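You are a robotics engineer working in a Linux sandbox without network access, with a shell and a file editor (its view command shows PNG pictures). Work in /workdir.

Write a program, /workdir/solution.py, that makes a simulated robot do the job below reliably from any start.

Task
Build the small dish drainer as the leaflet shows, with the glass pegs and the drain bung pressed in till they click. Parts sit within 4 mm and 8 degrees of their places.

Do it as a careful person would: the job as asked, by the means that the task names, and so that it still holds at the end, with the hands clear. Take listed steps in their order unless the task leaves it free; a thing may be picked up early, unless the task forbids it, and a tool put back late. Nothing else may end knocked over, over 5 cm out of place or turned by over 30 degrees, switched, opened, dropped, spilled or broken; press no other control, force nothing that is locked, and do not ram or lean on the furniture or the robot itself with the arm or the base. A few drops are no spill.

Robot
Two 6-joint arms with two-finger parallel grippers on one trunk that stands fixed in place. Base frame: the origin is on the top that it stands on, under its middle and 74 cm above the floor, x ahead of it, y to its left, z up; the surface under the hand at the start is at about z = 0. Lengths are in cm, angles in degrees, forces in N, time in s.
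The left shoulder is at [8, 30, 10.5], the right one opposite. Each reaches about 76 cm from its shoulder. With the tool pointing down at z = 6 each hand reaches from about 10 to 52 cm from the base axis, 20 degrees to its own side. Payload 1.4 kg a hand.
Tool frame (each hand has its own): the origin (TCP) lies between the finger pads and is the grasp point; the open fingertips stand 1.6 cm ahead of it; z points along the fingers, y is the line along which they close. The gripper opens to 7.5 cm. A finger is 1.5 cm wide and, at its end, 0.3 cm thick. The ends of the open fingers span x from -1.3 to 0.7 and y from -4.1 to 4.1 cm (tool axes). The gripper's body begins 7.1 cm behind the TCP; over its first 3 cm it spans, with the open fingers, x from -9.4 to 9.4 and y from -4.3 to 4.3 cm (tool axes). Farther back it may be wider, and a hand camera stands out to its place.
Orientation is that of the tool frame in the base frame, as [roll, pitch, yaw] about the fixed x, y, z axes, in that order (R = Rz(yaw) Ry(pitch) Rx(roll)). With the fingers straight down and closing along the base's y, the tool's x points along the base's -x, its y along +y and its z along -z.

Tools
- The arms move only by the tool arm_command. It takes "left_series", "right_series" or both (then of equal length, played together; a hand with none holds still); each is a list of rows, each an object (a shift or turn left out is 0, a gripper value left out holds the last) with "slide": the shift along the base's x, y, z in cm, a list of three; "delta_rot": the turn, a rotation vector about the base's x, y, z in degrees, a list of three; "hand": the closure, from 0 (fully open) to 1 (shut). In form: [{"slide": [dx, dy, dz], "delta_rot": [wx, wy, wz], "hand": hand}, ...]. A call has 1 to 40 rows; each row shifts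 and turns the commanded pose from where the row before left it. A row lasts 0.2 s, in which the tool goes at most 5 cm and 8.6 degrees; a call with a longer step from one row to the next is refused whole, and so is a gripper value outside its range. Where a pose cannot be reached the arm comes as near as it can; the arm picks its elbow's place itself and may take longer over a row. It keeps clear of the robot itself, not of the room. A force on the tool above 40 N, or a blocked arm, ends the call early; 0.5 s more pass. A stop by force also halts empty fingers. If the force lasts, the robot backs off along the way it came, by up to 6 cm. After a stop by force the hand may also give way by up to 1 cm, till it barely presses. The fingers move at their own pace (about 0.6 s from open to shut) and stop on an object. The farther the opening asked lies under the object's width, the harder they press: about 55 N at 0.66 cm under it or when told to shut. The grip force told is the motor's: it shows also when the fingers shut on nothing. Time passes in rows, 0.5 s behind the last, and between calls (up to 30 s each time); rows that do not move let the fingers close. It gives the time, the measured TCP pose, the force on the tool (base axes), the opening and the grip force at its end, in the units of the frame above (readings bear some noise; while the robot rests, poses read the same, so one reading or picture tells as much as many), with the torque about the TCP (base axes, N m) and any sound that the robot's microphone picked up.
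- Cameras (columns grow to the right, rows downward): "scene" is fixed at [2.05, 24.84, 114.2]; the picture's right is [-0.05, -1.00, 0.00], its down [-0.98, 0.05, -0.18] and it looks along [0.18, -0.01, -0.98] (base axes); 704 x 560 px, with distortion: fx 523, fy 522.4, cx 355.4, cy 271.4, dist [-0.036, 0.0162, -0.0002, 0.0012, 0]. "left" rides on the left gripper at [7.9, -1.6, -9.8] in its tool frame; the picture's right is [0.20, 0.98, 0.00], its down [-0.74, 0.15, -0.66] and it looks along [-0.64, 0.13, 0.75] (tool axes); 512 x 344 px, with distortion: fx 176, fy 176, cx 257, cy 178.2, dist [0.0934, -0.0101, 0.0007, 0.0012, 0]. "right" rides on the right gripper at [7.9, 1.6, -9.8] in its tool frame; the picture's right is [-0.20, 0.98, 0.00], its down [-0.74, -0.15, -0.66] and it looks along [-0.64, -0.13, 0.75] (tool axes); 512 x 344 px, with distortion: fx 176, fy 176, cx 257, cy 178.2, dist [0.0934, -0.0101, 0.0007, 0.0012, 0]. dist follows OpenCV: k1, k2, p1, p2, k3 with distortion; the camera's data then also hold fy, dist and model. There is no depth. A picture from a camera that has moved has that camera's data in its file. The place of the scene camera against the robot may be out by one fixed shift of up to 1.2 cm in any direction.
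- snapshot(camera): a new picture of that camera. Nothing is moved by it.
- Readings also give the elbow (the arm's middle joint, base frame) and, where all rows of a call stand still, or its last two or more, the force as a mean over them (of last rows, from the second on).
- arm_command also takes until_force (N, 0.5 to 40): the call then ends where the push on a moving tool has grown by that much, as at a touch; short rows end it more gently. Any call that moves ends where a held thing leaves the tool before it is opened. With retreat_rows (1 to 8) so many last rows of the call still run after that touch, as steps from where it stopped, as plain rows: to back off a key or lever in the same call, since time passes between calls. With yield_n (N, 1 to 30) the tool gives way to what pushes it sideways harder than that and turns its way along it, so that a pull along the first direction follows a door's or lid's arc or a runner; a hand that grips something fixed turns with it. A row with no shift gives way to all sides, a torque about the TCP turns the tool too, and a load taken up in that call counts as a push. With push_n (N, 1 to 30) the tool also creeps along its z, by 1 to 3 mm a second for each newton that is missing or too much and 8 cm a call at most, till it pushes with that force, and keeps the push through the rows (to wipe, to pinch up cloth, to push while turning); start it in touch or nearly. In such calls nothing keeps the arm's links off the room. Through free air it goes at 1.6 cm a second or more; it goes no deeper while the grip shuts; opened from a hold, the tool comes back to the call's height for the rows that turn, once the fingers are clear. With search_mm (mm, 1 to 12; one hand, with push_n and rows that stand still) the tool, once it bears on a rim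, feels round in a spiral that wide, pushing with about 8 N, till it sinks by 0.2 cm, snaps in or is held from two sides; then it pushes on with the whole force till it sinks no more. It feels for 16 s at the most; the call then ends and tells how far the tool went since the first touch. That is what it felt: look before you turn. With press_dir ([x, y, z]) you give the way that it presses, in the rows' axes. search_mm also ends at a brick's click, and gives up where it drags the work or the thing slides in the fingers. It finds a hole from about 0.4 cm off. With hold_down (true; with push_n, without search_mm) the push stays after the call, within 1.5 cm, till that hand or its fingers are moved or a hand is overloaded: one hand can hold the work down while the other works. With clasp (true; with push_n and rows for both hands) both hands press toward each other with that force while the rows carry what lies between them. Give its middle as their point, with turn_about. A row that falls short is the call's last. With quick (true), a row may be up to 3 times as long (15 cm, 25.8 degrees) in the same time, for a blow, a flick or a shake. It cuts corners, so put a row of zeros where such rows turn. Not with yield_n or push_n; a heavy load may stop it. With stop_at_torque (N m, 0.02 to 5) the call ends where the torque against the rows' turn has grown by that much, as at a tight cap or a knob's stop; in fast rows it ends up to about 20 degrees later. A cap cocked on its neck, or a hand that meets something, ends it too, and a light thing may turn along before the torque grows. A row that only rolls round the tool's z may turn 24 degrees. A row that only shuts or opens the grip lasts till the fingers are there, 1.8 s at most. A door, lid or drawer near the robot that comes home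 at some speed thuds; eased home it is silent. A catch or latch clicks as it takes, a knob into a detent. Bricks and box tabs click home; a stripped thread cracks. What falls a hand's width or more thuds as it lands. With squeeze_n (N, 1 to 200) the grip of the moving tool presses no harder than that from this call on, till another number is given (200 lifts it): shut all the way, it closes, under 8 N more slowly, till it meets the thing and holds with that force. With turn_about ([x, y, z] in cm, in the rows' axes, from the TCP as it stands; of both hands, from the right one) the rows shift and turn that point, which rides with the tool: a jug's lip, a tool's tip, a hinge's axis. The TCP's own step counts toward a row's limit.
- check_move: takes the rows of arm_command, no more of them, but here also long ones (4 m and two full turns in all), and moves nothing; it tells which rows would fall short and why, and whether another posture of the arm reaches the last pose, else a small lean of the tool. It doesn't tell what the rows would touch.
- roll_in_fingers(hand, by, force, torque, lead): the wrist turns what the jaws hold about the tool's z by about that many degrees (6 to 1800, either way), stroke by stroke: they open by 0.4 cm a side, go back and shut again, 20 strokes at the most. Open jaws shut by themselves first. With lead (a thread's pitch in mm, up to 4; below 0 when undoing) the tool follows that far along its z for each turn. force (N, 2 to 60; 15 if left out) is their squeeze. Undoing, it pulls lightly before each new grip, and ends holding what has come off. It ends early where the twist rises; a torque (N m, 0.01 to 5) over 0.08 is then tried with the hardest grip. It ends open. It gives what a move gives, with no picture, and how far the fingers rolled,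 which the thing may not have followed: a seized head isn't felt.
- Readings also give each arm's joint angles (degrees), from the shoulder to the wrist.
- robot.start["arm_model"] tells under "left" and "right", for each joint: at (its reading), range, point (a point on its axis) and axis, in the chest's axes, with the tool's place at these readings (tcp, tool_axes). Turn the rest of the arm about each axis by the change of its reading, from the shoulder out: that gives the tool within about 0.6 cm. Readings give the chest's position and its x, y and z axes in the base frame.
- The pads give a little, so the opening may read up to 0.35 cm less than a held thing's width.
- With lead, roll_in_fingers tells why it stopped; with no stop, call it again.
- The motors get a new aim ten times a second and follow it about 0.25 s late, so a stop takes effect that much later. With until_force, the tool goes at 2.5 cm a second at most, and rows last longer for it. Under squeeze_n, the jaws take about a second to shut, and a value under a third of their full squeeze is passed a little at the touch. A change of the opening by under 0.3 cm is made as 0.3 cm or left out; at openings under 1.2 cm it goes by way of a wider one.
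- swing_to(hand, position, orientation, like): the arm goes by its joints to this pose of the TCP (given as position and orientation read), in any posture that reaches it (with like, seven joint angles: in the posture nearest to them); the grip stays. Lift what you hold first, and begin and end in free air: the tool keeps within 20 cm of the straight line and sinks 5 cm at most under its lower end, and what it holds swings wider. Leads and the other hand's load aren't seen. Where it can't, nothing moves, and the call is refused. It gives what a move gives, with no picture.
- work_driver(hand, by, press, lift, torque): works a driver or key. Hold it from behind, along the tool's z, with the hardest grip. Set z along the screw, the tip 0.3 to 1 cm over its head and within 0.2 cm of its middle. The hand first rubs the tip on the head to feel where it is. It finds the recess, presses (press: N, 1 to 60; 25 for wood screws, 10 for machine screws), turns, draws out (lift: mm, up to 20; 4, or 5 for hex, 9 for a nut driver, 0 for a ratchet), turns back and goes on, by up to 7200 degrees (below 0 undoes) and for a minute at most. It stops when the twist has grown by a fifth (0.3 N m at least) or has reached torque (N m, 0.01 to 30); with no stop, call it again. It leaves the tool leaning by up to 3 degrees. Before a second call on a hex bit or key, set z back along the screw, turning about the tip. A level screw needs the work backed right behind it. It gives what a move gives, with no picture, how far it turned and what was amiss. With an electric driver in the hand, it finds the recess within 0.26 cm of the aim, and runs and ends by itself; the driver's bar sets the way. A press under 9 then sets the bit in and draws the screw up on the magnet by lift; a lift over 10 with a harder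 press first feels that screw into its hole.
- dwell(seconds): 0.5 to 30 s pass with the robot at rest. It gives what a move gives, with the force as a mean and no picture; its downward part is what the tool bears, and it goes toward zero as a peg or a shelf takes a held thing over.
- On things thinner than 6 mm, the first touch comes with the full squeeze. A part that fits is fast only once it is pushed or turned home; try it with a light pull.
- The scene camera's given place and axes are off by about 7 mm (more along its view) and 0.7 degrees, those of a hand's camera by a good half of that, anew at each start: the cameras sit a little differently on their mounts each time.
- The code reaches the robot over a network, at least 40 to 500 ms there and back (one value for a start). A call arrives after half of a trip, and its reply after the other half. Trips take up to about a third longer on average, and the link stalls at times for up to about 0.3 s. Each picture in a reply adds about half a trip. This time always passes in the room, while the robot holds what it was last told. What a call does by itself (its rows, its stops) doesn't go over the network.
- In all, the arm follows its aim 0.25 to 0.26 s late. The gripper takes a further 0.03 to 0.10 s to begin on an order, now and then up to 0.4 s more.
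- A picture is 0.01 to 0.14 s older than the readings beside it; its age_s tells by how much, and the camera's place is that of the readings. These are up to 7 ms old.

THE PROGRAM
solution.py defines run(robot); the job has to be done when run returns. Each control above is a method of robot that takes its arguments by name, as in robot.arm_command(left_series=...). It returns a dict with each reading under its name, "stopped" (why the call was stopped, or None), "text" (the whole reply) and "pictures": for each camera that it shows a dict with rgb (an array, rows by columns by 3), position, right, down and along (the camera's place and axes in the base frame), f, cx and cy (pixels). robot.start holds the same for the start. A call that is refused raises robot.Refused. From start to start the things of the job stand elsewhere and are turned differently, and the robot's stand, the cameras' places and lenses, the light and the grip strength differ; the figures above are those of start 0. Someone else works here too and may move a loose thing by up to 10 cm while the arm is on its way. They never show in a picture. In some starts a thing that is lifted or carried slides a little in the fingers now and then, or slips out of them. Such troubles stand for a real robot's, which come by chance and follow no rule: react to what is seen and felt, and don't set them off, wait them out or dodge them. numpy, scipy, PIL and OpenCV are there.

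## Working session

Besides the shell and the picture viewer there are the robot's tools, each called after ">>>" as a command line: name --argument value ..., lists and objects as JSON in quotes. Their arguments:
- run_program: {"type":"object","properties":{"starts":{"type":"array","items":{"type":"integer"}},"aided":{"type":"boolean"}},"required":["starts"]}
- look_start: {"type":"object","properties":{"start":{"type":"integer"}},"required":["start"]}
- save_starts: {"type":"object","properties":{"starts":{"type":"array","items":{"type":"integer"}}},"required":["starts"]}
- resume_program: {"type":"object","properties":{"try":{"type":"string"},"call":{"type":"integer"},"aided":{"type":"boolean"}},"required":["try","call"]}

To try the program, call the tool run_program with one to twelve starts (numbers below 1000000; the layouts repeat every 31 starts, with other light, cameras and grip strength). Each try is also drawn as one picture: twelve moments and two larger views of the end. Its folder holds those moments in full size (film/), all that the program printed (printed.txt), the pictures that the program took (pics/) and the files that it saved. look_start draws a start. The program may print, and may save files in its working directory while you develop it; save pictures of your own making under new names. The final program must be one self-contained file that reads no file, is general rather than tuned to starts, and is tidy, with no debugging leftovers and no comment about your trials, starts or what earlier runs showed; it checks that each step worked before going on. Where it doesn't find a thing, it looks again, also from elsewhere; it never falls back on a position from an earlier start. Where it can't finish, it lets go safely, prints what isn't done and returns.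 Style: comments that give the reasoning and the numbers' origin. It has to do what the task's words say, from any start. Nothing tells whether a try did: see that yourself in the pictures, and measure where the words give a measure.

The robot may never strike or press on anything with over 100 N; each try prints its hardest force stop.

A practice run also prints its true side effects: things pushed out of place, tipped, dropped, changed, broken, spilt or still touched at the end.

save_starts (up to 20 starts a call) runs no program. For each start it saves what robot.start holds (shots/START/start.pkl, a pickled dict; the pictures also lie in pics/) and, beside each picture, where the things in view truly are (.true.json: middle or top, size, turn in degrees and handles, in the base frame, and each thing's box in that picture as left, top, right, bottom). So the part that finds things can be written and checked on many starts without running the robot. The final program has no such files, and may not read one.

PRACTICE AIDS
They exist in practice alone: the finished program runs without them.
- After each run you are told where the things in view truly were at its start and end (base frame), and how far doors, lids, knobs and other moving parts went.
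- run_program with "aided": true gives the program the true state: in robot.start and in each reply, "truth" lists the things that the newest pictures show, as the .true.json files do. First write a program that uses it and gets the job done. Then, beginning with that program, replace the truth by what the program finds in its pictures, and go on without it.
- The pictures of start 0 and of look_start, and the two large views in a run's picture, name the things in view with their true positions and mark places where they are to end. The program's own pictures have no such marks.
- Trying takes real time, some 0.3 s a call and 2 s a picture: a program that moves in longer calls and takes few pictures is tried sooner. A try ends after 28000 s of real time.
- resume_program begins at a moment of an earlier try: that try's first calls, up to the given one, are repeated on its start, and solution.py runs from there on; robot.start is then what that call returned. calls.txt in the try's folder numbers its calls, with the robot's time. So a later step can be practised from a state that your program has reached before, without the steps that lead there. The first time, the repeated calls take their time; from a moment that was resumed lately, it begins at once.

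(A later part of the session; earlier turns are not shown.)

```bash
cd /workdir && cat src/3_vision.py src/4_scene.py
```

```text
# ---------------------------------------------------------------------------------------------
# Pictures, and the fit of an outline to their edges
# ---------------------------------------------------------------------------------------------

# A finger in the tool frame, y counted from its pad, as two convex pieces.
FINGER = [np.array([(0.6, 0, 1.65), (0.6, 0.3, 1.65), (-1.0, 0, 1.6), (-1.0, 0.3, 1.6),
                    (0.6, 0, -1.4), (0.6, 0.82, -1.4), (-3.2, 0, -1.4), (-3.2, 0.8, -1.4)]),
          np.array([(0.6, 0, -1.4), (0.6, 0.82, -1.4), (-3.2, 0, -1.4), (-3.2, 0.8, -1.4),
                    (0.6, 0, -6.6), (0.6, 2.5, -5.3), (0.6, 2.5, -7), (-8.5, 0, -6.6),
                    (-8.5, 2.5, -6.6)])]


def fingers(opening):
    return [(piece + opening / 2 * Y) * (1, side, 1) for piece in FINGER for side in (-1, 1)]


def finger_outline(opening):
    """The fingers' crisp edges; they show where the camera truly sits on its hand."""
    edges = Outline()
    for side in (-1, 1):
        for a, b, face in (((0.6, 0.38, 0.8), (0.6, 0.79, -1.3), 0),
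                           ((0.6, 0.96, -1.63), (0.6, 2.35, -4.98), 0),
                           ((-4.76, 0.21, -3.16), (-1.53, 0, 0.46), -1),
                           ((0.6, 0, -1.3), (0.6, 0, 0.8), 1),
                           ((0.5, 0.04, 1.655), (0.5, 0.14, 1.655), 0)):
            ends = (np.array([a, b]) + opening / 2 * Y) * (1, side, 1)
            edges.line(*ends[::-side], DARK, 0.05 if b[2] > 1.6 else 0.15, face=face * side * Y)
    return edges.rows


class View:
    """One picture of a hand camera, with the arm's joints and opening at that moment."""

    def __init__(self, picture, arm):
        self.arm, self.opening = arm, arm.opening
        self.lens = [picture[key] for key in ('f', 'fy', 'cx', 'cy', 'dist')]
        self.rgb = cv2.GaussianBlur(picture['rgb'].astype(np.float32), (0, 0), 0.6)
        self.q = arm.told.solve(camera_of(picture) @ inv(arm.told_mount), arm.q, margin=-5)[0]
        self.rgb = self.rgb[:int(0.72 * len(self.rgb))]     # below that lies the gripper's body
        self.blinds = [ConvexHull(carry(inv(arm.mount), piece)).equations
                       for piece in fingers(self.opening)]

    @property
    def camera(self):
        return self.arm.chain.forward(self.q) @ self.arm.mount

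    def pixels(self, points):
        f, fy, cx, cy, (k1, k2, p1, p2, k3) = self.lens
        x, y = np.moveaxis(points[..., :2] / np.maximum(points[..., 2:], 0.5), -1, 0)
        r2 = np.minimum(x * x + y * y, 5)       # beyond the corners the polynomial folds back
        bulge = 1 + r2 * (k1 + r2 * (k2 + r2 * k3))
        return np.stack([cx + f * (x * bulge + 2 * p1 * x * y + p2 * (r2 + 2 * x * x)),
                         cy + fy * (y * bulge + 2 * p2 * x * y + p1 * (r2 + 2 * y * y))], -1)

    def shows(self, points):
        """Pixels of these points (camera frame), and which of them are in plain sight."""
        at, size = self.pixels(points), np.array(self.rgb.shape[1::-1])
        seen = (points[..., 2] > 2) & ((at >= 3) & (at <= size - 4)).all(-1)
        for planes in self.blinds:
            # Where each sight line enters and leaves a finger, taken 1.2 mm (2 px) too stout.
            slope = points[seen] @ planes[:, :3].T + 1e-9
            meets = (0.12 - planes[:, 3]) / slope
            enters, leaves = np.where(slope < 0, meets, 0).max(1), np.where(slope > 0, meets, 1).min(1)
            seen[seen] = enters > leaves
        return at, seen

    def trace(self, rows, T):
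        """Project outline rows: pixels, outward normals, which show, and pixels per motion."""
        R = T[:3, :3]
        points, tangent = carry(T, rows[:, POINT]), rows[:, TANGENT] @ R.T
        points = points + rows[:, RADIUS] * unit(np.cross(points, tangent))
        at, seen = self.shows(points)
        slope = np.stack([self.pixels(points + 0.01 * axis) - at for axis in (X, Y, Z)], 2) / 0.01
        along = unit((slope @ tangent[..., None])[..., 0])
        normal = along[:, ::-1] * (-1, 1)
        sight = unit(points) @ R
        seen &= ~rows[:, FACE].any(1) | ((rows[:, FACE] * sight).sum(1) < -0.03)
        seen &= (rows[:, BACK] * sight).sum(1) >= 0
        pull = (normal[:, None] @ slope)[:, 0] @ R
        return at, normal, seen, np.c_[pull, RAD * np.cross(rows[:, POINT], pull)]

    def contrast(self, at, normal, kinds, reach):
        """Edge strength at half-pixel steps across each piece, in units of the grain."""
        steps = np.arange(-2 * reach - 2, 2 * reach + 3) / 2
        colours = 0
        for aside in (-0.8, 0, 0.8):
            spots = at[:, None] + steps[:, None] * normal[:, None]
            spots = (spots + aside * normal[:, None, ::-1] * (1, -1)).astype(np.float32)
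            colours = colours + cv2.remap(self.rgb, spots, None, cv2.INTER_CUBIC,
                                          borderMode=cv2.BORDER_REPLICATE) / 3
        fall = colours[:, :-2] - colours[:, 2:]
        strength = np.where(kinds.any(1)[:, None], (fall * kinds[:, None]).sum(2),
                            norm(fall, axis=2) / 2)
        return steps[1:-1], strength / (1.5 + 0.02 * colours[:, 1:-1].mean(2))


def camera_of(picture):
    axes = np.transpose([picture[key] for key in ('right', 'down', 'along')])
    return pose(picture['position'], turn_of(axes))


class Fit:
    """An outline's pose before the camera, starting from `guess` with covariance `doubt`.

    `pose` is the result, `step` the motion from the guess, `weight` the inverse covariance that
    the picture alone gives it, and `share` the part of the `count` pieces in sight that met an edge.
    """

    def __init__(self, view, rows, guess, doubt):
        self.view, self.rows, self.guess = view, rows, guess
        self.root = np.linalg.cholesky(doubt + 1e-9 * np.eye(6))
        self.x, self.weight, self.share, self.count = np.zeros(6), np.zeros((6, 6)), 0, 0
        if self.search():
            for reach in (4, 3, 2, 2):
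                self.refine(reach)

    @property
    def step(self):
        return self.root @ self.x

    @property
    def pose(self):
        return self.guess @ pose(*self.step.reshape(2, 3))

    def measure(self, reach=None):
        at, normal, seen, J = self.view.trace(self.rows, self.pose)
        self.count = seen.sum()
        if self.count < 10:
            return None
        J = J[seen]
        reach = reach or int(np.clip(3 * np.percentile(norm(J @ self.root, axis=1), 80), 4, 30))
        return (J, *self.view.contrast(at[seen], normal[seen], self.rows[seen, KIND], reach))

    def search(self):
        """Draw poses from the doubt and close in on those that put most pieces on edges."""
        measured = self.measure()
        if measured is None:
            return False
        J, steps, strength = measured
        pieces = slice(None, None, 1 + len(J) // 250)
        J, strength = J[pieces] @ self.root, np.maximum(strength[pieces], 0)
        merit = (strength / (1.5 + strength)).astype(np.float32)
        random, mean, root = np.random.default_rng(0), np.zeros(6), np.eye(6)
        for _ in range(6):
            drawn = mean + random.standard_normal((600, 6)) @ root.T
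            slack = 1 + 2 * int(0.5 * np.median(norm(J @ root, axis=1)))
            wide = cv2.blur(cv2.dilate(merit, np.ones((1, slack))), (slack, 1))
            index = np.clip(2 * (drawn @ J.T - steps[0]) + 0.5, 0, len(steps) - 1).astype(int)
            score = wide[np.arange(len(J)), index].mean(1) - 0.004 * (drawn ** 2).sum(1)
            best = drawn[np.argsort(-score)[:30]]
            mean, root = best.mean(0), np.linalg.cholesky(np.cov(best.T) + 0.1 * root @ root.T)
        self.x = best[:5].mean(0)
        return True

    def refine(self, reach):
        """Least squares on each piece's nearest clear edge; stray ones fade out."""
        measured = self.measure(reach)
        if measured is None:
            self.share = 0
            return
        J, steps, strength = measured
        left, middle, right = strength[:, :-2], strength[:, 1:-1], strength[:, 2:]
        peak = (middle > left) & (middle >= right) & (middle > 0.5)
        merit = peak * np.sqrt(np.maximum(middle, 0)) * np.exp(-(steps[1:-1] / reach) ** 2)
        pick = np.arange(len(J)), merit.argmax(1)
        left, middle, right = left[pick], middle[pick], right[pick]
        offset = steps[1:-1][pick[1]] + (right - left) / np.maximum(8 * middle - 4 * (left + right), 1e-6)
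        trust = peak[pick] * np.clip(middle / 2, 0, 1)
        A, start = J @ self.root, self.x
        for _ in range(4):
            miss = offset - A @ (self.x - start)
            # Neighbouring pieces share their errors, so each counts as good to 0.7 px only.
            weight = trust / (1 + (4 * miss / reach) ** 2) / max(0.7, reach / 3) ** 2
            self.x = self.x + np.linalg.solve(A.T * weight @ A + np.eye(6),
                                              A.T @ (weight * miss) - self.x)
        self.weight = J.T * weight @ J
        self.share = np.mean((trust > 0.3) & (abs(miss) < 1))


# ---------------------------------------------------------------------------------------------
# The things on the table, and how they are found
# ---------------------------------------------------------------------------------------------

# By how many cm and degrees a calibrated camera still strays: over the tray, and at full reach.
WOBBLE, STRAY = (0.07, 0.2), (0.15, 0.35)

# Shares of an outline that meet edges: true poses reach 0.75 to 1 and false ones stay under 0.5,
# except for long things that are shifted along themselves.
GOOD, SURE = 0.6, 0.88

# Against the green table, which cancels each camera's colour cast: log(red / green),
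# log(blue / green), the tolerance of these, and the range of log brightness.
COLOURS = {'table': (0.0, 0.02, 0.05, -1.0, 1.0), 'tray': (0.04, 0.21, 0.05, -1.2, 0.2),
           'rail': (0.34, -0.36, 0.11, -1.5, 2.0), 'wood': (0.26, -0.15, 0.09, -1.5, 2.0),
           'white': (0.1, 0.1, 0.035, -0.8, 2.0), 'teal': (-0.56, 0.05, 0.2, -1.5, 2.0),
           'black': (0.08, 0.12, 0.12, -9.0, -0.75)}


def tones(rgb):
    red, green, blue = np.moveaxis(np.log(np.maximum(rgb, 0) + 3), -1, 0)
    return np.stack([red - green, blue - green, green], -1)


def table_colour(views):
    """The middle of all mildly green pixels; wood is redder and the teal parts far greener."""
    seen = np.vstack([tones(view.rgb.reshape(-1, 3)[::5]) for view in views])
    red, blue = seen[:, 0], seen[:, 1]
    green = (red > -0.3) & (red < 0.08) & (red + blue < -0.16)
    return np.median(seen[green] if green.sum() > 200 else seen, axis=0)


def likeness(view, points, colour):
    """How well the picture shows this colour at these world points: 0 to 1, or nan if unseen."""
    local = carry(inv(view.camera), points)
    at, seen = view.shows(local)
    tone = tones(cv2.remap(view.rgb, at.astype(np.float32), None, cv2.INTER_LINEAR)) - view.arm.table
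    red, blue, tolerance, darkest, brightest = COLOURS[colour]
    match = np.clip(2 - norm(tone[..., :2] - (red, blue), axis=-1) / tolerance, 0, 1)
    match *= (tone[..., 2] > darkest) & (tone[..., 2] < brightest)
    # Flat sight lines cross too many other things.
    steep = view.camera[2, 3] - points[..., 2] > 0.35 * norm(local, axis=-1)
    return np.where(seen & steep, match, np.nan)


def candidates(views, patches, repeat, centre, reach, others=(), berth=0, count=5):
    """Poses on the free table near `centre` at which these colour patches fit best."""
    gap = 0.5
    margin = int(max(norm(points[:, :2], axis=1).max() for points, _, _ in patches) / gap) + 1
    half = int(reach / gap) + margin
    grid = np.stack(np.meshgrid(*(c + gap * np.arange(-half, half + 1) for c in centre[:2]), [0]), -1)[:, :, 0]
    layers = {}
    for points, colour, weight in patches:
        for point in points:
            layers.setdefault((colour, round(point[2], 1)), []).append([*point, weight / len(points)])
    yaws = np.arange(0, repeat, min(10, 120 / margin))
    scores = np.zeros((len(yaws), *grid.shape[:2]), np.float32)
    for (colour, z), points in layers.items():
        points = np.array(points)
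        seen = np.array([likeness(view, grid + z * Z, colour) for view in views])
        sights, seen = (~np.isnan(seen)).sum(0), np.nan_to_num(seen)
        # Bare table is often hidden behind things, so one sight of it is enough.
        layer = seen.max(0) if colour == 'table' else seen.sum(0) / np.maximum(sights, 1)
        layer = np.where(sights > 0, layer, 0.25).astype(np.float32)
        for score, yaw in zip(scores, yaws):
            column, row, _ = (margin + carry(flat(0, 0, yaw), points[:, :3]) / gap).round().astype(int).T
            kernel = np.zeros((2 * margin + 1,) * 2, np.float32)
            np.add.at(kernel, (row, column), points[:, 3])
            score += cv2.filter2D(layer, -1, kernel)
    free = abs(grid - centre)[..., :2].max(-1) <= reach
    for other in others:
        free &= distance(other, grid) > berth
    best = free * scores.max(0) / sum(max(weight, 0) for _, _, weight in patches)
    for _ in range(count):
        row, column = np.unravel_index(best.argmax(), best.shape)
        if best[row, column] < 0.35:
            return
        yield flat(*grid[row, column, :2], yaws[scores[:, row, column].argmax()])
        best[norm(grid - grid[row, column], axis=-1) < 2 + 0.15 * margin * gap] = 0


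class Thing:
    """A part or a stand. It rests on the table (no parent), in another thing, or in a hand."""

    def __init__(self, kind, parent=None, local=None):
        self.kind, self.parent, self.local = kind, parent, local

    @property
    def pose(self):
        return self.local if self.parent is None else self.parent.pose @ self.local

    @property
    def root(self):
        return self.parent.root if isinstance(self.parent, Thing) else self

    def within(self, other):
        return self is other or isinstance(self.parent, Thing) and self.parent.within(other)


class Scene:
    GROUND = np.mgrid[-20:80, -80:100, 0:1][..., 0].transpose(1, 2, 0)     # a point per cm

    def __init__(self):
        self.things, self.bare = [], np.zeros(self.GROUND.shape[:2], bool)

    def add(self, *details):
        self.things.append(Thing(*details))
        return self.things[-1]

    def placed(self):
        return [thing for thing in self.things if thing.root.local is not None]

    def note_table(self, view):
        self.bare |= likeness(view, self.GROUND, 'table') > 0.5

    def strange_ground(self):
        """Cells on or beside which something unknown may stand: no bare table was seen there."""
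        known = self.bare.copy()
        for thing in self.placed():
            known |= distance(thing, self.GROUND + 0.5 * Z) < 2
        strange = cv2.morphologyEx(np.uint8(~known), cv2.MORPH_OPEN, np.ones((3, 3)))
        return cv2.dilate(strange, np.ones((3, 3)))

    def outline(self, view, thing, members=None):
        """The edges of a thing and of what it holds, in its own frame, less those behind others."""
        eye, known, rows = view.camera[:3, 3], [(other, other.pose) for other in self.placed()], []
        for member, T in known:
            if member in members if members else member.within(thing):
                points = carry(T, member.kind.outline.rows[:, POINT])
                clear = np.ones(len(points), bool)
                for other, U in known:
                    if other is not member:
                        start = carry(inv(U), eye)
                        ray = carry(inv(U), points) - start + 1e-9
                        for middle, half in other.kind.boxes:
                            sides = np.array([(middle + s * (half + 0.1) - start) / ray for s in (-1, 1)])
                            enters, leaves = sides.min(0).max(1), sides.max(0).min(1)
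                            clear &= (enters > leaves) | (enters > 0.985) | (leaves < 0)
                rows.append(carry_rows(inv(thing.pose) @ T, member.kind.outline.rows[clear]))
        return np.vstack(rows)

    def fit(self, view, thing, shift, turn, members=None):
        """Fit a thing that stands level, within about `shift` and `turn` of its known pose."""
        guess = inv(view.camera) @ thing.pose
        own = spread((shift, shift, 0.01), (0.01, 0.01, turn * (thing.kind.repeat > 1) + 0.01))
        doubt = own + spread(*STRAY, inv(guess))
        fit = Fit(view, self.outline(view, thing, members), guess, doubt)
        x, y, _, _, _, yaw = own @ inv(doubt) @ fit.step
        fit.level, fit.seen = thing.pose @ flat(x, y, yaw), view.camera @ fit.pose
        return fit

    def confirm(self, views, thing, shift, turn):
        """Refine a loose thing's pose in the nearest views; the share of its edges that they show."""
        def merit(fits):
            """A few pieces can match by chance, so ten that missed are counted in."""
            return sum(fit.share * fit.count for fit in fits) / (10 + sum(fit.count for fit in fits))

        near = sorted(views, key=lambda view: -view.trace(
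            thing.kind.outline.rows, inv(view.camera) @ thing.pose)[2].sum()
            / norm(view.camera[:3, 3] - thing.pose[:3, 3]))[:3]
        thing.local = max((self.fit(view, thing, shift, turn) for view in near),
                          key=lambda fit: fit.count * (fit.share - 0.5)).level
        return merit([self.fit(view, thing, 0.2, 1) for view in near])

    def find(self, views, thing, centre, reach, least=GOOD):
        """Search for a loose thing by colour, and accept the place where its edges agree best."""
        before, found = thing.local, None
        others = [other for other in self.placed() if other.root is not thing and other.parent is None]
        patches = list(thing.kind.patches)
        for part in self.things:
            if part.parent is thing and thing.kind is not tray_kind:
                patches += [(carry(part.local, points), *rest) for points, *rest in part.kind.patches]
        berth = min(thing.kind.boxes[0][1][:2]) - 0.5
        for thing.local in candidates(views, patches, thing.kind.repeat, centre, reach, others, berth):
            if thing.kind is tray_kind and abs(yaw_of(inv(before) @ thing.local)) > 90:
                thing.local = thing.local @ flat(0, 0, 180)
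            share = self.confirm(views, thing, 0.5, 4)
            if share > least:
                least, found = share, thing.local
            if share > SURE:
                break
        thing.local = before if found is None else found
        return found is not None


def distance(thing, points):
    """From world points to a thing's bulk."""
    local = carry(inv(thing.pose), points)
    return np.min([norm(np.maximum(abs(local - middle) - half, 0), axis=-1)
                   for middle, half in thing.kind.boxes], axis=0)
```

```bash
cd /workdir && cat src/5_arm.py src/6_calib.py
```

```text
# ---------------------------------------------------------------------------------------------
# The arm
# ---------------------------------------------------------------------------------------------

class Trouble(Exception):
    """A step did not work; the text says what was seen or felt."""


class Dropped(Trouble):
    """The fingers have shut on nothing."""


class Arm:
    """One arm with its camera. `told` are the robot's own figures, `chain` the corrected ones."""

    def __init__(self, robot, side):
        start = robot.start
        self.robot, self.side = robot, side
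        self.told, self.chain = (Chain(start['arm_model'][side], start['chest position'])
                                 for _ in range(2))
        self.note(start)
        self.told_mount = inv(self.told.forward(self.q)) @ camera_of(start['pictures'][side])
        self.mount = self.told_mount
        self.clicked = False
        self.load = None            # the part between the pads, and the opening it was taken at
        self.width = 0
        self.table = None           # the table's colour as this camera sees it

    def note(self, reply):
        def reading(name):
            return np.array(reply[f'{self.side}_{name}'], float)
        turn = Rotation.from_euler('xyz', reading('orientation'), degrees=True)
        read = pose(reading('position'), turn.as_rotvec(degrees=True))
        self.q = self.told.solve(read, reading('joint angles')[Chain.JOINTS], margin=-5)[0]
        self.opening, self.force = float(reading('opening')), reading('contact_force')
        return reply

    @property
    def pose(self):
        return self.chain.forward(self.q)

    @property
    def shoulder(self):
        return self.chain.points[0]

    def call(self, control, **arguments):
        try:
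            reply = getattr(self.robot, control)(**arguments)
        except self.robot.Refused as refusal:
            raise Trouble(f'the robot refused a move ({refusal})') from None
        self.clicked |= 'snap' in str(reply.get('heard'))
        return reply

    def look(self):
        view = View(self.call('snapshot', camera=self.side)['pictures'][self.side], self)
        self.q = view.q
        return view

    def send(self, rows, **options):
        reply = self.note(self.call('arm_command', **{self.side + '_series': rows}, **options))
        if self.load and self.opening < self.width / 2:
            raise Dropped('it slipped out of the fingers')
        return reply

    def follow(self, path, step=2.5, rest=2, **options):
        """Pass through these joint vectors. Rows count from the reading, so the soft joints'
        present lag is made up for; `rest` still rows let the wrist settle."""
        poses = [self.told.forward(q) for q in [self.q, *path]]
        rows = []
        for a, b in zip(poses, poses[1:]):
            shift, turn = b[:3, 3] - a[:3, 3], turn_of(b[:3, :3] @ a[:3, :3].T)
            count = 1 + int(max(norm(shift) / step, norm(turn) / min(8, 3 * step)))
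            rows += [{'slide': list(shift / count), 'delta_rot': list(turn / count)}] * count
        rows += [{}] * rest
        for first in range(0, len(rows), 40):
            reply = self.send(rows[first:first + 40], **options)
            if reply['stopped']:
                break
        return reply

    def move(self, goal, pivot=(0, 0, 0), **options):
        """A straight move, solved every 2 cm."""
        count = 1 + int(norm((goal - self.pose)[:3, 3]) / 2)
        back, path = motion(inv(goal) @ self.pose), [self.q]
        for left in np.linspace(1, 0, count + 1)[1:]:
            path.append(self.chain.solve(goal @ pose(*left * back.reshape(2, 3)), path[-1], pivot, 0.5)[0])
        return self.follow(path[1:], **options)

    def miss(self, goal, points):
        """How far these tool points are, sideways, from where `goal` has them."""
        return norm((carry(self.pose, points) - carry(goal, points))[:, :2], axis=1).max()

    def land(self, goal, points, play, tries=6):
        """Come to `goal` till these tool points are within `play`. Friction leaves each joint behind
        on the side it came from, and one that reverses costs 2 to 4 mm. So every joint comes in by
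        at least a degree, and the way it will go on when the tool sinks. That scatters by 0.6 mm."""
        pivot, chain = np.mean(points, axis=0), self.chain
        q = chain.solve(goal, self.q, pivot, 0.5)[0]
        back = chain.solve(shifted(goal, 1.2 * Z), q, pivot, 0.5)[0] - q
        back = np.where(back < 0, -1, 1) * np.maximum(abs(back), (1, 1, 1, 1.5, 1.5, 1.5))
        back = np.clip(q + back, chain.low + 0.5, chain.high - 0.5) - q
        end = q
        for _ in range(tries):
            self.follow([end + share * back for share in (1, 1, 0.75, 0.5, 0.25, 0)], step=1)
            miss = self.miss(goal, points)
            say(' L%.2f' % miss, end='')  #D
            if miss < play and abs(carry(self.pose, pivot) - carry(goal, pivot))[2] < 0.25:
                return
            end = q if miss > 0.2 else (q + self.q) / 2     # half of a small miss is only scatter

    def push(self, force, **options):
        return self.send([{}] * 8, push_n=force, press_dir=[0, 0, -1], **options)

    def grip(self, opening, **options):
        return self.send([{'hand': float(np.clip(1 - opening / 7.5, 0, 1))}], **options)

    def climb(self, q, height, pivot):
        """Joints along the way straight up till `pivot` (tool frame) is that high. The wrist
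        cannot keep the fingers upright far up, so the tool then leans outward about the pivot."""
        T = self.chain.forward(q)
        rise, path = height - carry(T, pivot)[2], [q]
        count = int(np.ceil(rise / 2))
        for k in range(count):
            path.append(self.chain.solve(shifted(T, rise * (k + 1) / count * Z), path[-1], pivot)[0])
        return path

    def route(self, q, height, pivot):
        """Up to `height`, across by the joints (which keeps them in range), and down to `q`."""
        up, down = self.climb(self.q, height, pivot), self.climb(q, height, pivot)
        a, b = self.chain.forward(up[-1]), self.chain.forward(down[-1])
        count = 1 + int(max(norm(a[:3, 3] - b[:3, 3]) / 2.3, abs(up[-1] - down[-1]).max() / 6))
        across = [self.climb(between, height, pivot)[-1]
                  for between in np.linspace(up[-1], down[-1], count + 1)[1:-1]]
        return up[1:] + across + down[::-1]


# ---------------------------------------------------------------------------------------------
# Calibration: the readings are off by up to 6 degrees, mostly through fixed joint offsets
# ---------------------------------------------------------------------------------------------

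class Calibration:
    """Joint offsets, camera mount, shoulder place and the tray's pose, from views of the tray.

    The first arm fixes the map, so its shoulder may only shift in height; a second arm shifts
    to agree with the tray as the first one saw it (`tray_known`).
    """

    def __init__(self, arm, tray, tray_known):
        self.arm, self.first_tray, self.sightings = arm, tray, {}
        shift, place = (1.5, (0.1, 0.1, 0.1)) if tray_known else (0.01, (2, 2, 4))
        shoulder = (shift, shift, 0.3, 0.5, 1.0)
        self.mount_doubt = spread(0.35, 0.35, arm.told_mount)
        self.prior = np.diag(np.r_[[2.5] * 6, [1] * 6, shoulder, place] ** -2)
        self.prior[6:12, 6:12] = inv(self.mount_doubt)
        self.x, self.pull = np.zeros(20), np.zeros(20)
        self.solve()

    def apply(self, x):
        arm = self.arm
        arm.chain.offsets = x[:6]
        arm.mount = inv(pose(x[6:9], x[9:12])) @ arm.told_mount
        arm.chain.stand = pose(arm.shoulder + x[12:15], (*x[15:17], 0)) @ pose(-arm.shoulder)
        self.tray = self.first_tray @ flat(*x[17:])

    def misses(self, sightings):
        """How each sighted pose differs from the predicted one, and the slope of that."""
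        def at(x):
            self.apply(x)
            return np.array([motion(inv(self.tray) @ view.camera @ seen) for view, seen in sightings])
        nudged = np.stack([at(self.x + 1e-3 * e) for e in np.eye(20)], -1)
        miss = at(self.x)
        return miss, (nudged - miss[..., None]) / 1e-3

    def solve(self):
        for _ in range(3):
            H, g = self.prior.copy(), self.pull - self.prior @ self.x
            if self.sightings:
                misses = self.misses([(view, fit.pose) for view, fit in self.sightings.items()])
                for fit, miss, J in zip(self.sightings.values(), *misses):
                    W = inv(inv(fit.weight + np.eye(6)) + spread(*WOBBLE, inv(fit.pose)))
                    W = W / max(1, miss @ W @ miss / 15)    # a wrong fit must not drag the rest
                    H, g = H + J.T @ W @ J, g - J.T @ W @ miss
            self.x = self.x + np.linalg.solve(H, g)
        self.doubt = inv(H)
        self.apply(self.x)

    def add_fingers(self, view):
        blinds, view.blinds = view.blinds, []
        fit = Fit(view, finger_outline(view.opening), inv(self.arm.told_mount), self.mount_doubt)
        view.blinds = blinds
        if fit.share > 0.6:
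            self.prior[6:12, 6:12] += fit.weight
            self.pull[6:12] += fit.weight @ fit.step
            self.solve()

    def add_tray(self, view, rows):
        guess = inv(view.camera) @ self.tray
        J = self.misses([(view, guess)])[1][0]
        fit = Fit(view, rows, guess, J @ self.doubt @ J.T + 2 * spread(*WOBBLE, inv(guess)))
        self.sightings.pop(view, None)
        if fit.share > 0.6 and fit.count > 60:
            self.sightings[view] = fit
        self.solve()
        return fit
```

```bash
cd /workdir && cat src/7_plan.py src/dev.py build.sh
```

```text
# ---------------------------------------------------------------------------------------------
# How each kind of part is taken and seated
# ---------------------------------------------------------------------------------------------

def hand_bulk(opening):
    """Points about 1 cm apart over the fingers and the underside of the body and camera."""
    points = list(sheet(9.6, 4.3, -7.1, 1.2))
    for z in np.linspace(1.6, -6.6, 10):
        far = np.interp(-z, (-1.6, -0.8, 3.5, 6.6), (-1.0, -1.2, -5.1, -9.0))
        thick = np.interp(-z, (-1.6, 1.4, 5.3), (0.3, 0.8, 2.5))
        points += itertools.product(np.linspace(0.6, far, 3 + int(-far)),
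                                    np.outer((-1, 1), (opening / 2, opening / 2 + thick)).flat, [z])
    return np.array(points)


def grips(height, yaws, leans, slides=(0,), pad=(0, 0, 0)):
    """Tool poses in a part's frame, each with its cost. The tool's point `pad` comes to lie at
    `height`, slid toward the camera's side, and the tool leans about it. A push on a leaning tool
    drives the part sideways, so the cost grows with the square of the lean."""
    return sorted((((lean / 14) ** 2 + (lean > 0) / 5 + abs(slide - slides[0]),
                    pose(height * Z) @ facing(yaw) @ pose(slide * X, lean * Y) @ pose(-np.array(pad)))
                   for yaw, lean, slide in itertools.product(yaws, leans, slides)),
                  key=lambda grip: grip[0])


class Handling:
    """`width` between the pads, `opening` on the way in and out, and the `lift` that frees the part
    from where it stands. Over its seat it meets the rim at height `entry` and is guided from
    `inside` down; it has to arrive within `play`, and `press` (N) sends it home. A `stiff` part can
    be rubbed over the rim till it drops in."""

    def __init__(self, grips, width, opening, lift, entry, inside, play, press, stiff=False, clicks=False):
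        self.grips, self.width, self.opening, self.lift = grips, width, opening, lift
        self.entry, self.inside, self.play, self.press = entry, inside, play, press
        self.stiff, self.clicks = stiff, clicks


ROUND = range(0, 360, 20)
LEANS = (0, -6, -12, -18, -25, -32, -40, -50, 10, 20)     # below 0 is outward, which eases the wrist
HANDLING = {
    rail_kind: Handling(grips(0.45, (0, 180), (0, 10, -10, 20, -20), (0, 2, -2, 4, -4), 1.6 * Z),
                        2.2, 3.4, 2.5, 1.5, 0.9, 0.12, 8, stiff=True),
    # A hoop held by its bar would roll; its bent shoulder lies flat between the pads.
    hoop_kind: Handling(grips(8.66, (0, 180), LEANS, [4.06], (-0.55, 0, -0.55)),
                        0.5, 2.2, 3.2, 1.8, 1.1, 0.1, 10),
    cup_kind: Handling(grips(6.2, (90, 270), LEANS, (0, 1.5, -1.5)),
                       5.6, 7.3, 2.0, 1.2, 0.6, 0.1, 10, stiff=True),
    divider_kind: Handling(grips(8.7, (0, 180), LEANS, pad=0.5 * Z),
                           0.4, 2.6, 2.4, 8.1, 6.9, 0.1, 10),
    peg_kind: Handling(grips(9.0, ROUND, LEANS, pad=0.4 * Z),
                       1.4, 3.2, 1.8, 1.3, 0.85, 0.12, 28, clicks=True),
    bung_kind: Handling(grips(1.45, ROUND, (0, -10, 10, -20), pad=1.6 * Z),
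                        1.4, 3.4, 2.0, 0.8, 0.55, 0.12, 28, clicks=True)}
TALLEST = 12.5              # of the things that share the table


class Aim:
    """Where a seat may lie beside its pictured place; each miss makes its spot less likely."""
    SPOTS = sheet(0.6, 0.6, 0, 0.04)

    def __init__(self):
        self.odds = (1 + (norm(self.SPOTS, axis=1) / 0.15) ** 2) ** -2

    def missed(self, offset):
        self.odds *= 1 - 0.6 * np.exp(-(norm((self.SPOTS - offset)[:, :2], axis=1) / 0.13) ** 2)

    @property
    def best(self):
        return self.SPOTS[self.odds.argmax()]


def clearance(scene, points, ignore):
    others = [thing for thing in scene.placed() if thing not in ignore]
    return min(distance(thing, points).min() for thing in others)


def plan(scene, arms, part, seat):
    """The arm, the grip and the part's final pose that suit both the taking and the seating."""
    how = HANDLING[part.kind]
    bulk = hand_bulk(how.opening)
    goals = [seat @ flat(0, 0, yaw) for yaw in range(0, 360, max(20, part.kind.repeat))]
    strange, known = scene.strange_ground(), {}

    def strain(arm, place, grip, rise):
        """What speaks against holding the part so at `place` and `rise` above it."""
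        T = place @ grip
        key = arm, rise, (T.round(3) + 0).tobytes()
        if key not in known:
            known[key] = np.inf
            points = carry(T, bulk)
            room = min(clearance(scene, points + up * Z, [part]) for up in (0, 2))
            if room > 0.1:
                q, miss = arm.chain.solve(T)
                tilt = arm.chain.solve(shifted(T, rise * Z), q, inv(grip)[:3, 3])[1]
                if miss < 0.05 and tilt < 1.2:
                    i, j, _ = (points[points[:, 2] < TALLEST] - scene.GROUND[0, 0]).round().astype(int).T
                    known[key] = (8 * max(0, 1 - room) + 0.15 * strange[i, j].sum()
                                  + (q[5] / 90) ** 4 + 6 * tilt)
        return known[key]

    best = (np.inf,)
    for extra, arm in arms:
        for cost, grip in how.grips:
            if extra + cost < best[0]:
                cost += extra + strain(arm, part.pose, grip, how.lift)
                for goal in goals:
                    if cost < best[0]:
                        total = cost + strain(arm, goal, grip, how.entry + 0.5)
                        if total < best[0]:
                            best = total, arm, grip, goal
    if best[0] == np.inf:
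        raise Trouble(f'no grip on the {part.kind.name} can be reached')
    return best[1:]

# ---- development hooks (not part of the final program)
import pickle, os
np.set_printoptions(precision=2, suppress=True, linewidth=200)
_say = open('say.txt', 'w')
def say(*a, **k): print(*a, **k, file=_say, flush=True)
LOG = []
TAG = ['']
TRUTH = [None]
_view_init = View.__init__
def _logged_view(self, picture, arm):
    _view_init(self, picture, arm)
    self.n = len(LOG)
    LOG.append(dict(pic=dict(picture, rgb=picture['rgb'][:250].copy()) if 0 else picture, side=arm.side, q=self.q, opening=arm.opening, tag=TAG[0], offsets=arm.chain.offsets.copy(),
                    stand=arm.chain.stand.copy(), mount=arm.mount.copy(), fits=[], truth=TRUTH[0], call=CALLS[0]))
View.__init__ = _logged_view
_fit_init = Fit.__init__
def _logged_fit(self, view, outline, guess, doubt):
    _fit_init(self, view, outline, guess, doubt)
    if hasattr(view, 'n'): LOG[view.n]['fits'].append(dict(rows=outline, guess=guess, doubt=doubt, pose=self.pose, share=self.share, count=self.count))
Fit.__init__ = _logged_fit
_send = Arm.send
def _logged_send(self, rows, **o):
    r = _send(self, rows, **o)
    extra = [l for l in r['text'].split('\n') if not l.startswith(('left_', 'right_', 'chest', 't:', 'left joints', 'right joints'))]
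    T = self.pose
    extra += [f'{k}={v}' for k, v in r.items() if not k.startswith(('left', 'right', 'chest')) and not k.startswith('the left tool went') and k not in ('t', 'text', 'stopped', 'pictures', 'truth')]
    if VERBOSE[0] or extra or r['stopped']:
        say(' >%d t%.0f %s p' % (CALLS[0], r['t'], self.side[0]), T[:3, 3], 'z', T[:3, 2], 'F', self.force, 'op', self.opening, o or '', (r['stopped'] or '').split(';')[0], [e for e in extra if not e.startswith('stopped')] or '')
    return r
Arm.send = _logged_send
VERBOSE = [False]
CALLS = [0]
class Counted:
    def __init__(s, r): s.r = r; s.start = r.start; s.Refused = r.Refused; s.truth = {}
    def __getattr__(s, k):
        f = getattr(s.r, k)
        def g(**a):
            CALLS[0] += 1
            r = f(**a)
            if k == 'snapshot': TRUTH[0] = r.get('truth')
            return r
        return g
def save_log(robot):
    pickle.dump(dict(start={k: v for k, v in robot.start.items()}, log=LOG), open('log.pkl', 'wb'))
#!/bin/bash
# build.sh [extra dev files...]: concatenates the sources into solution.py
cd /workdir; cat src/[1-9]_*.py "$@" > solution.py; python3 -m py_compile solution.py && wc -l solution.py
```

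```bash
cd /workdir && cat src/8_job.py
```

```text
# ---------------------------------------------------------------------------------------------
# The job
# ---------------------------------------------------------------------------------------------

OVER_ALL = TALLEST + 1.5
FINGERTIP = np.array([0, 0, 1.65])

# Tool places (tray frame) and headings from which the cameras see the tray and the kit.
TRAY_VIEWS = {'left': [(0, -4, 18, 0), (-8, -2, 13, -70), (8, -3, 13, 80), (0, 8, 14, 0)],
              'right': [(16, -3, 19, 75), (12, -9, 17, 0), (16, 8, 17, 135), (4, -4, 17, 75)]}
KIT_VIEWS = [(-20, -6, 20, 70), (-16, 6, 19, 10), (16, 4, 19, -25), (30, -2, 19, -50), (21, -12, 21, -75)]


class Moved(Trouble):
    def __init__(self, thing):
        super().__init__(f'the {thing.kind.name} is not at its place')
        self.thing = thing


class Job:
    def __init__(self, robot):
        self.scene, self.arms = Scene(), [Arm(robot, 'left'), Arm(robot, 'right')]
        self.arm, self.seated = self.arms[0], []
        add = self.scene.add
        add(mast_kind, None, flat(0, 0))
        for arm in self.arms:
            add(shoulder_kind, None, flat(*arm.shoulder[:2]))
        self.tray = add(tray_kind)
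        self.rails = [add(rail_kind), add(rail_kind)]
        stand = add(hoop_stand_kind)
        self.hoops = [add(hoop_kind, stand, flat(x, 0, 90, 0.4)) for x in HOLES]
        self.cup = add(cup_kind)
        stand = add(peg_stand_kind)
        self.pegs = [add(peg_kind, stand, seat) for seat in PEG_SEATS]
        self.divider = add(divider_kind, add(divider_stand_kind), flat(0, 0, 0, 0.4))
        self.bung = add(bung_kind)

    # ----- moving about

    @property
    def pivot(self):
        """The lowest point that travels with the hand, in the tool frame."""
        return self.arm.load.local[:3, 3] if self.arm.load else FINGERTIP

    def travel(self, goal, height=OVER_ALL):
        arm = self.arm
        reply = arm.follow(arm.route(arm.chain.solve(goal, pivot=self.pivot)[0], height, self.pivot), rest=3)
        if reply['stopped']:
            raise Trouble(f"the arm was stopped on its way ({reply['stopped']})")

    def rise(self, height, **options):
        """Straight up till the lowest point is that high."""
        arm = self.arm
        return arm.follow(arm.climb(arm.q, height, self.pivot), **options)

    def hover(self, goal):
        """Look down on where the tool is to go, from over all things and a little behind."""
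        rise = OVER_ALL - carry(goal, self.pivot)[2]
        self.travel(shifted(goal, rise * (Z + 0.25 * unit(goal[:3, 0] * (1, 1, 0)))))
        return self.arm.look()

    def look_from(self, x, y, z, heading):
        place = carry(self.tray.pose, (x, y, z))
        self.travel(shifted(facing(yaw_of(self.tray.pose) + 90 + heading), place), min(z - 2, OVER_ALL))
        return self.arm.look()

    def look_at(self, point):
        way = (point - self.arm.shoulder) * (1, 1, 0)
        place = self.arm.shoulder * (1, 1, 0) + unit(way) * np.clip(norm(way) - 5, 16, 42)
        view = self.hover(shifted(facing(np.arctan2(way[1], way[0]) / RAD), place + 6 * Z))
        self.scene.note_table(view)
        return view

    def park(self):
        """Fold the arm away to its own side, well over the table."""
        side = np.sign(self.arm.shoulder[1])
        self.travel(shifted(facing(50 * side, 20 * pose(turn=50 * side * Z)[:3, :3] @ -Y),
                            self.arm.shoulder * (1, 1, 0) + (15, 18 * side, 21)), 17)

    def use(self, arm):
        if arm is not self.arm:
            self.park()
            self.arm = arm

    # ----- finding things

    def calibrate(self, views, places):
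        """Correct the working arm's figures from views of the tray; more views are appended."""
        arm, tray = self.arm, self.tray
        first = arm is self.arms[0]
        calibration = Calibration(arm, tray.pose, not first)

        def add(view):
            fit = calibration.add_tray(view, self.scene.outline(view, tray, self.groundwork))
            if first:
                tray.local = calibration.tray
            return fit.share

        for place in places:
            views.append(self.look_from(*place))
            if len(calibration.sightings) < 3:
                calibration.add_fingers(views[-1])
            add(views[-1])
        shares = [add(view) for view in views]
        say('cal', arm.side, np.array(shares), calibration.x[:6], calibration.x[12:])  #D
        if len(calibration.sightings) < 3:
            raise Trouble(f'the {arm.side} camera could not make out the base')
        arm.table = table_colour(views)
        for view in views:
            self.scene.note_table(view)

    def survey(self):
        left, right = self.arms
        self.arm = right
        self.park()
        self.arm, tray = left, self.tray
        views = [left.look()]
        self.travel(shifted(facing(0), (21, 24, 19)))
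        views.append(left.look())
        left.table = table_colour(views)
        tray.local = next(candidates(views, tray_kind.patches, 180, np.array([28, 22, 0]), 25, []))
        if yaw_of(tray.local) > 0:
            tray.local = tray.local @ flat(0, 0, 180)
        self.calibrate(views, TRAY_VIEWS['left'] + KIT_VIEWS)
        for thing in self.scene.things:
            if thing.local is None:
                found = self.scene.find(views, thing, tray.pose[:3, 3], 50)
                say(thing.kind.name, found and (thing.pose[:2, 3], round(yaw_of(thing.pose))), end='; ')  #D
        say()  #D

    def search(self, thing):
        """Look for a thing round its last place, and then over the whole table."""
        say(' SEARCH', thing.kind.name)  #D
        TAG[0] = f'search {thing.kind.name}'  #D
        views, middle = [], self.tray.pose[:3, 3]
        if thing.local is not None:
            centre = thing.pose[:3, 3]
            for aside in (0 * X, 9 * Y, -9 * Y, -9 * X):
                views.append(self.look_at(centre + aside))
                if self.scene.find(views, thing, centre, 13):
                    return
        for x, y in ((0, -30), (0, -42), (-14, -32), (12, -32), (17, -15), (17, 15), (0, 32)):
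            views.append(self.look_at(middle + (x, y, 0)))
            if self.scene.find(views[-3:], thing, middle + (x, y, 0), 22):
                return
        raise Trouble(f'the {thing.kind.name} was not found')

    @property
    def groundwork(self):
        return [self.tray] + [rail for rail in self.rails if rail.parent is self.tray]

    def sight(self, view, thing, shift, turn, members=None):
        """Take a loose thing's place from this picture, which is what counts for a hand this near."""
        fit = self.scene.fit(view, thing, shift, turn, members)
        if fit.share < SURE and shift > 0.3:
            if self.scene.find([view], thing, thing.pose[:3, 3], 11, max(GOOD, fit.share + 0.1)):
                say(' REFOUND from %.2f' % fit.share, end='')  #D
                raise Moved(thing)
        say(' v%d %s %.2f %d' % (view.n, thing.kind.name, fit.share, fit.count), fit.step, end='')  #D
        if fit.share < GOOD:
            raise Moved(thing)
        thing.local = fit.level
        return fit.seen

    def sight_site(self, view, part, slack=1):
        """The tray's pose as the parts that form this part's seat show it."""
        tray = self.sight(view, self.tray, 0.2 * slack, 0.5 * slack, self.groundwork)
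        site = {hoop_kind: self.rails, divider_kind: [self.cup]}.get(part.kind)
        if site:
            fit = Fit(view, self.scene.outline(view, self.tray, site), inv(view.camera) @ tray,
                      spread((0.12, 0.12, 0.03), (0.05, 0.05, 0.7), inv(self.tray.pose) @ site[0].pose))
            say(' site %.2f %d' % (fit.share, fit.count), fit.step, end='')  #D
            if fit.share > GOOD:
                return view.camera @ fit.pose
        return tray

    def sight_held(self, view, part):
        """The part's pose in the hand. It is as it was taken unless the picture clearly says
        otherwise, since one picture tells little about depth."""
        if part.kind is hoop_kind:      # seen edge-on, and its chrome mirrors what lies behind it
            return part.local
        tool, rows, eye = inv(part.local), self.scene.outline(view, part), inv(view.arm.mount)
        firm = spread(0.05, (0.3, 0.3, 0.3 * (part.kind.repeat > 1) + 0.01), tool)
        fits = [Fit(view, rows, eye @ hold, firm) for hold in self.holds]
        # A slide goes along the pads, mostly downward.
        fits.append(Fit(view, rows, eye @ part.local, spread((0.25, 0.03, 0.6), (0.3, 5, 0.3), tool)))
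        best = np.argmax([fit.share for fit in fits] - np.r_[0, [0.03] * (len(fits) - 2), 0.18])
        say(' held', *['%.2f' % f.share for f in fits], fits[0].count, fits[0].step, fits[-1].step, end='')  #D
        if fits[best].share < GOOD:
            return part.local
        if best == len(self.holds):
            say(' SLID', end='')  #D
            self.holds[1:] = [view.arm.mount @ fits[best].pose]
            best = -1
        part.local = self.holds[best]
        return view.arm.mount @ fits[best].pose

    # ----- taking and seating

    def choose(self, part, seat):
        """Settle on the arm, the grip and the way round in which the part goes in."""
        while True:
            arms = sorted((3 * (arm is not self.arm) + 3 * (arm.table is None), k)
                          for k, arm in enumerate(self.arms))
            arm, grip, goal = plan(self.scene, [(cost, self.arms[k]) for cost, k in arms],
                                   part, self.tray.pose @ seat)
            self.use(arm)
            if arm.table is not None:
                return grip, inv(self.tray.pose) @ goal
            self.calibrate([], TRAY_VIEWS[arm.side])

    def take(self, part, grip):
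        arm, how, root = self.arm, HANDLING[part.kind], part.root
        aim = inv(root.pose) @ part.pose @ grip
        TAG[0] = f'hover {part.kind.name}'  #D
        self.sight(self.hover(root.pose @ aim), root, 0.5, 3)
        arm.grip(how.opening)
        above = (part.kind.top + 1 - carry(grip, FINGERTIP)[2]) * Z
        self.travel(shifted(root.pose @ aim, above + Z))
        TAG[0] = f'near {part.kind.name}'  #D
        for _ in range(3):
            before = root.pose @ aim
            goal = self.sight(arm.look(), root, 0.25, 1.5) @ aim
            arm.land(shifted(goal, above), [FINGERTIP], 0.15, tries=3)
            if norm((goal - before)[:3, 3]) < 0.4:
                break
        if arm.move(goal, step=0.5, until_force=14)['stopped']:
            raise Trouble('the fingers met something on their way down')
        arm.grip(0)
        if abs(arm.opening + 0.1 - how.width) > 0.3:
            raise Trouble(f'the fingers shut to {arm.opening} cm on the {part.kind.name}')
        TAG[0] = f'shut {part.kind.name}'  #D
        view = arm.look()
        say()  #D
        seen = self.sight(view, root, 0.15, 1)
        part.parent, part.local = arm, inv(arm.pose) @ seen @ inv(root.pose) @ part.pose
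        say(' raw', motion(part.local @ grip), end='')  #D
        if part.kind is hoop_kind:
            # The pads set its plane; only the place within that plane comes from the picture.
            x, _, z, _, pitch, _ = motion(part.local @ grip)
            part.local = pose((x, 0, z), pitch * Y) @ inv(grip)
        arm.load, arm.width, self.holds = part, arm.opening, [part.local]
        say(' shut', arm.opening, motion(part.local @ grip), 'axis', arm.pose[:3, 2], 'x', arm.pose[:3, 0], arm.q)  #D

    def lift(self, part):
        arm = self.arm
        arm.move(shifted(arm.pose, HANDLING[part.kind].lift * Z), self.pivot, step=0.5)
        TAG[0] = f'lifted {part.kind.name}'  #D
        self.sight_held(arm.look(), part)
        say(arm.opening, arm.force)  #D

    @property
    def feet(self):
        part = self.arm.load
        return carry(part.local, part.kind.feet)

    def gauge(self, part, seat):
        """The tool pose at which the held part is in its seat, from a new picture of both."""
        view = self.arm.look()
        place, local = self.sight_site(view, part) @ seat, self.sight_held(view, part)
        say(' off', motion(inv(place) @ self.arm.pose @ local))  #D
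        return place @ inv(local)

    def offset(self, goal):
        """How far the held part is from its seat: sideways at its middle, upward at its highest foot."""
        away = carry(self.arm.pose, self.feet) - carry(goal, self.feet)
        return np.r_[away[:, :2].mean(0), away[:, 2].max()]

    def sink(self, by, step, force):
        self.arm.move(shifted(self.arm.pose, -by * Z), self.pivot, step=step, until_force=force)

    def insert(self, part, seat):
        """Get the part into the mouth of its seat. The arm lands with about as much scatter as
        the seats have play, so it dips gently, and after a miss tries the next likeliest spot."""
        arm, how, aim = self.arm, HANDLING[part.kind], Aim()
        TAG[0] = f'over {part.kind.name}'  #D
        view = self.hover(self.tray.pose @ seat @ inv(part.local))
        self.sight_site(view, part, 3)
        self.sight_held(view, part)
        say()  #D
        self.travel(shifted(self.tray.pose @ seat, (how.entry + 2) * Z) @ inv(part.local))
        TAG[0] = f'align {part.kind.name}'  #D
        gap = 1.6       # the first dip starts high, in case the part has slid down unseen
        arm.land(shifted(self.gauge(part, seat), (how.entry + gap) * Z), self.feet, 0.3, tries=1)
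        for attempt in range(18):
            if attempt % 3 == 0:
                goal = self.gauge(part, seat)
            arm.land(shifted(goal, (how.entry + gap) * Z + aim.best), self.feet, how.play, tries=3)
            arm.clicked, gap = False, 0.4
            self.sink(self.offset(goal)[2] - how.inside + 0.4, 0.125, 4)
            say(' PECK', aim.best[:2], motion(inv(goal @ part.local) @ arm.pose @ part.local), arm.force, arm.opening)  #D
            early = self.offset(goal)[2] - how.entry
            if early > 0.25:
                say('NOTE early %.2f' % early)  #D
                slide = inv(arm.pose) @ shifted(arm.pose, -early * Z)
                part.local, goal = slide @ part.local, goal @ inv(slide)
                self.holds.append(part.local)
            if self.offset(goal)[2] > how.inside:
                aim.missed(self.offset(goal))
                if how.stiff and attempt % 2:
                    arm.push(8, search_mm=4)
                    say(' RUB', motion(inv(goal @ part.local) @ arm.pose @ part.local))  #D
            if self.offset(goal)[2] <= how.inside:
                return goal
            arm.move(shifted(arm.pose, (how.entry + 1 - self.offset(goal)[2]) * Z), self.pivot, step=0.5)
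        raise Trouble('it did not go into its seat')

    def press(self, part, goal):
        """Push a part home that has entered its seat, and take the load off again."""
        arm, how = self.arm, HANDLING[part.kind]

        def home():
            return arm.clicked if how.clicks else self.offset(goal)[2] < 0.25

        VERBOSE[0] = True  #D
        if self.offset(goal)[2] > 0:
            arm.move(shifted(goal, -0.2 * Z), self.pivot, step=0.25, until_force=5)
        say(' DOWN', motion(inv(goal @ part.local) @ arm.pose @ part.local))  #D
        for force in (how.press, how.press + 2):
            if not home():
                arm.push(force)
                arm.push(1)
        VERBOSE[0] = False  #D
        return home()

    def release(self, part, seat):
        arm = self.arm
        part.parent, part.local, arm.load = self.tray, seat, None
        arm.grip(HANDLING[part.kind].opening)
        self.rise(seat[2, 3] + part.kind.top + 1.5, step=1)

    def inspect(self, part):
        """Look at a seated part from aside, where a part that stands proud shows it."""
        T = self.arm.pose
        TAG[0] = f'placed {part.kind.name}'  #D
        aside = 7 * T[:3, 1] * np.sign(T[:3, 1] @ self.tray.pose[:3, 0]) - 3 * T[:3, 0]
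        self.travel(shifted(T, aside * (1, 1, 0) + (OVER_ALL - carry(T, FINGERTIP)[2]) * Z))
        view = self.arm.look()
        tray = self.sight(view, self.tray, 0.3, 1, self.groundwork)
        fit = Fit(view, self.scene.outline(view, part), inv(view.camera) @ tray @ part.local,
                  spread((0.1, 0.1, 0.4), 0.7))
        say(' placed %.2f %d' % (fit.share, fit.count), fit.step)  #D

    def install(self, part, seat):
        lost = part.root if part.root.local is None else None
        for attempt in range(4):
            try:
                say('==', part.kind.name, attempt, CALLS[0])  #D
                if lost:
                    self.search(lost)
                    lost = None
                if not self.arm.load:
                    grip, seat = self.choose(part, seat)
                    entered = part.parent is self.tray
                    self.take(part, grip)
                    if entered:
                        goal = self.gauge(part, seat)
                    else:
                        self.lift(part)
                        goal = self.insert(part, seat)
                else:
                    goal = self.insert(part, seat)
                upright = self.arm.pose[2, 2] < -np.cos(22 * RAD)
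                home = (upright or not HANDLING[part.kind].clicks) and self.press(part, goal)
                self.release(part, seat if home else shifted(seat, self.offset(goal)[2] * Z))
                self.inspect(part)
                if home:
                    self.seated.append(part)
                    return
                say('NOTE not home')  #D
            except Dropped:
                say('\nNOTE DROPPED', CALLS[0])  #D
                raise
            except Trouble as trouble:
                say('\nTROUBLE', trouble)  #D
                VERBOSE[0] = False  #D
                print(f'{part.kind.name}: {trouble}')
                lost = trouble.thing if isinstance(trouble, Moved) else None
                if not self.arm.load:
                    self.arm.grip(max(self.arm.opening, HANDLING[part.kind].opening))
                self.rise(OVER_ALL, step=1)
        raise Trouble(f'the {part.kind.name} could not be put in')

    def build(self):
        self.survey()

        def pick(parts, way):
            """The part not yet seated that stands farthest in this direction."""
            return max((part for part in parts if part not in self.seated),
                       key=lambda part: -99 if part.root.local is None else part.pose[:3, 3] @ way)

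        for y in (9, 0):
            self.install(pick(self.rails, Y), flat(-4.5, y, 0, FLOOR))
        for x in HOLES:
            self.install(pick(self.hoops, X), flat(x - 4.5, 4.5, 90, FLOOR))
        self.install(self.cup, flat(*FRAME[:2], 0, FLOOR))
        self.install(self.divider, flat(*FRAME[:2], 0, FLOOR + 0.4))
        for x, y, _ in SOCKETS:
            self.install(pick(self.pegs, -X), flat(x, y, 0, FLOOR))
        self.install(self.bung, flat(*RING[:2], 0, FLOOR))


def run(robot):
    robot = Counted(robot)  #D
    job = Job(robot)
    try:
        job.build()
        job.park()
    except Trouble as trouble:
        print(trouble)
        part = job.arm.load  #D
        if part:  #D
            job.arm.load = None; at = part.pose[:3, 3]; part.parent, part.local = None, None  #D
            TAG[0] = 'fallen'; job.arm.grip(7.5); job.rise(OVER_ALL, step=1)  #D
            for aside in (0 * X, 9 * Y, -9 * Y, -9 * X, 7 * X): job.look_at(at + aside)  #D
    finally:  #D
        save_log(robot)  #D
```

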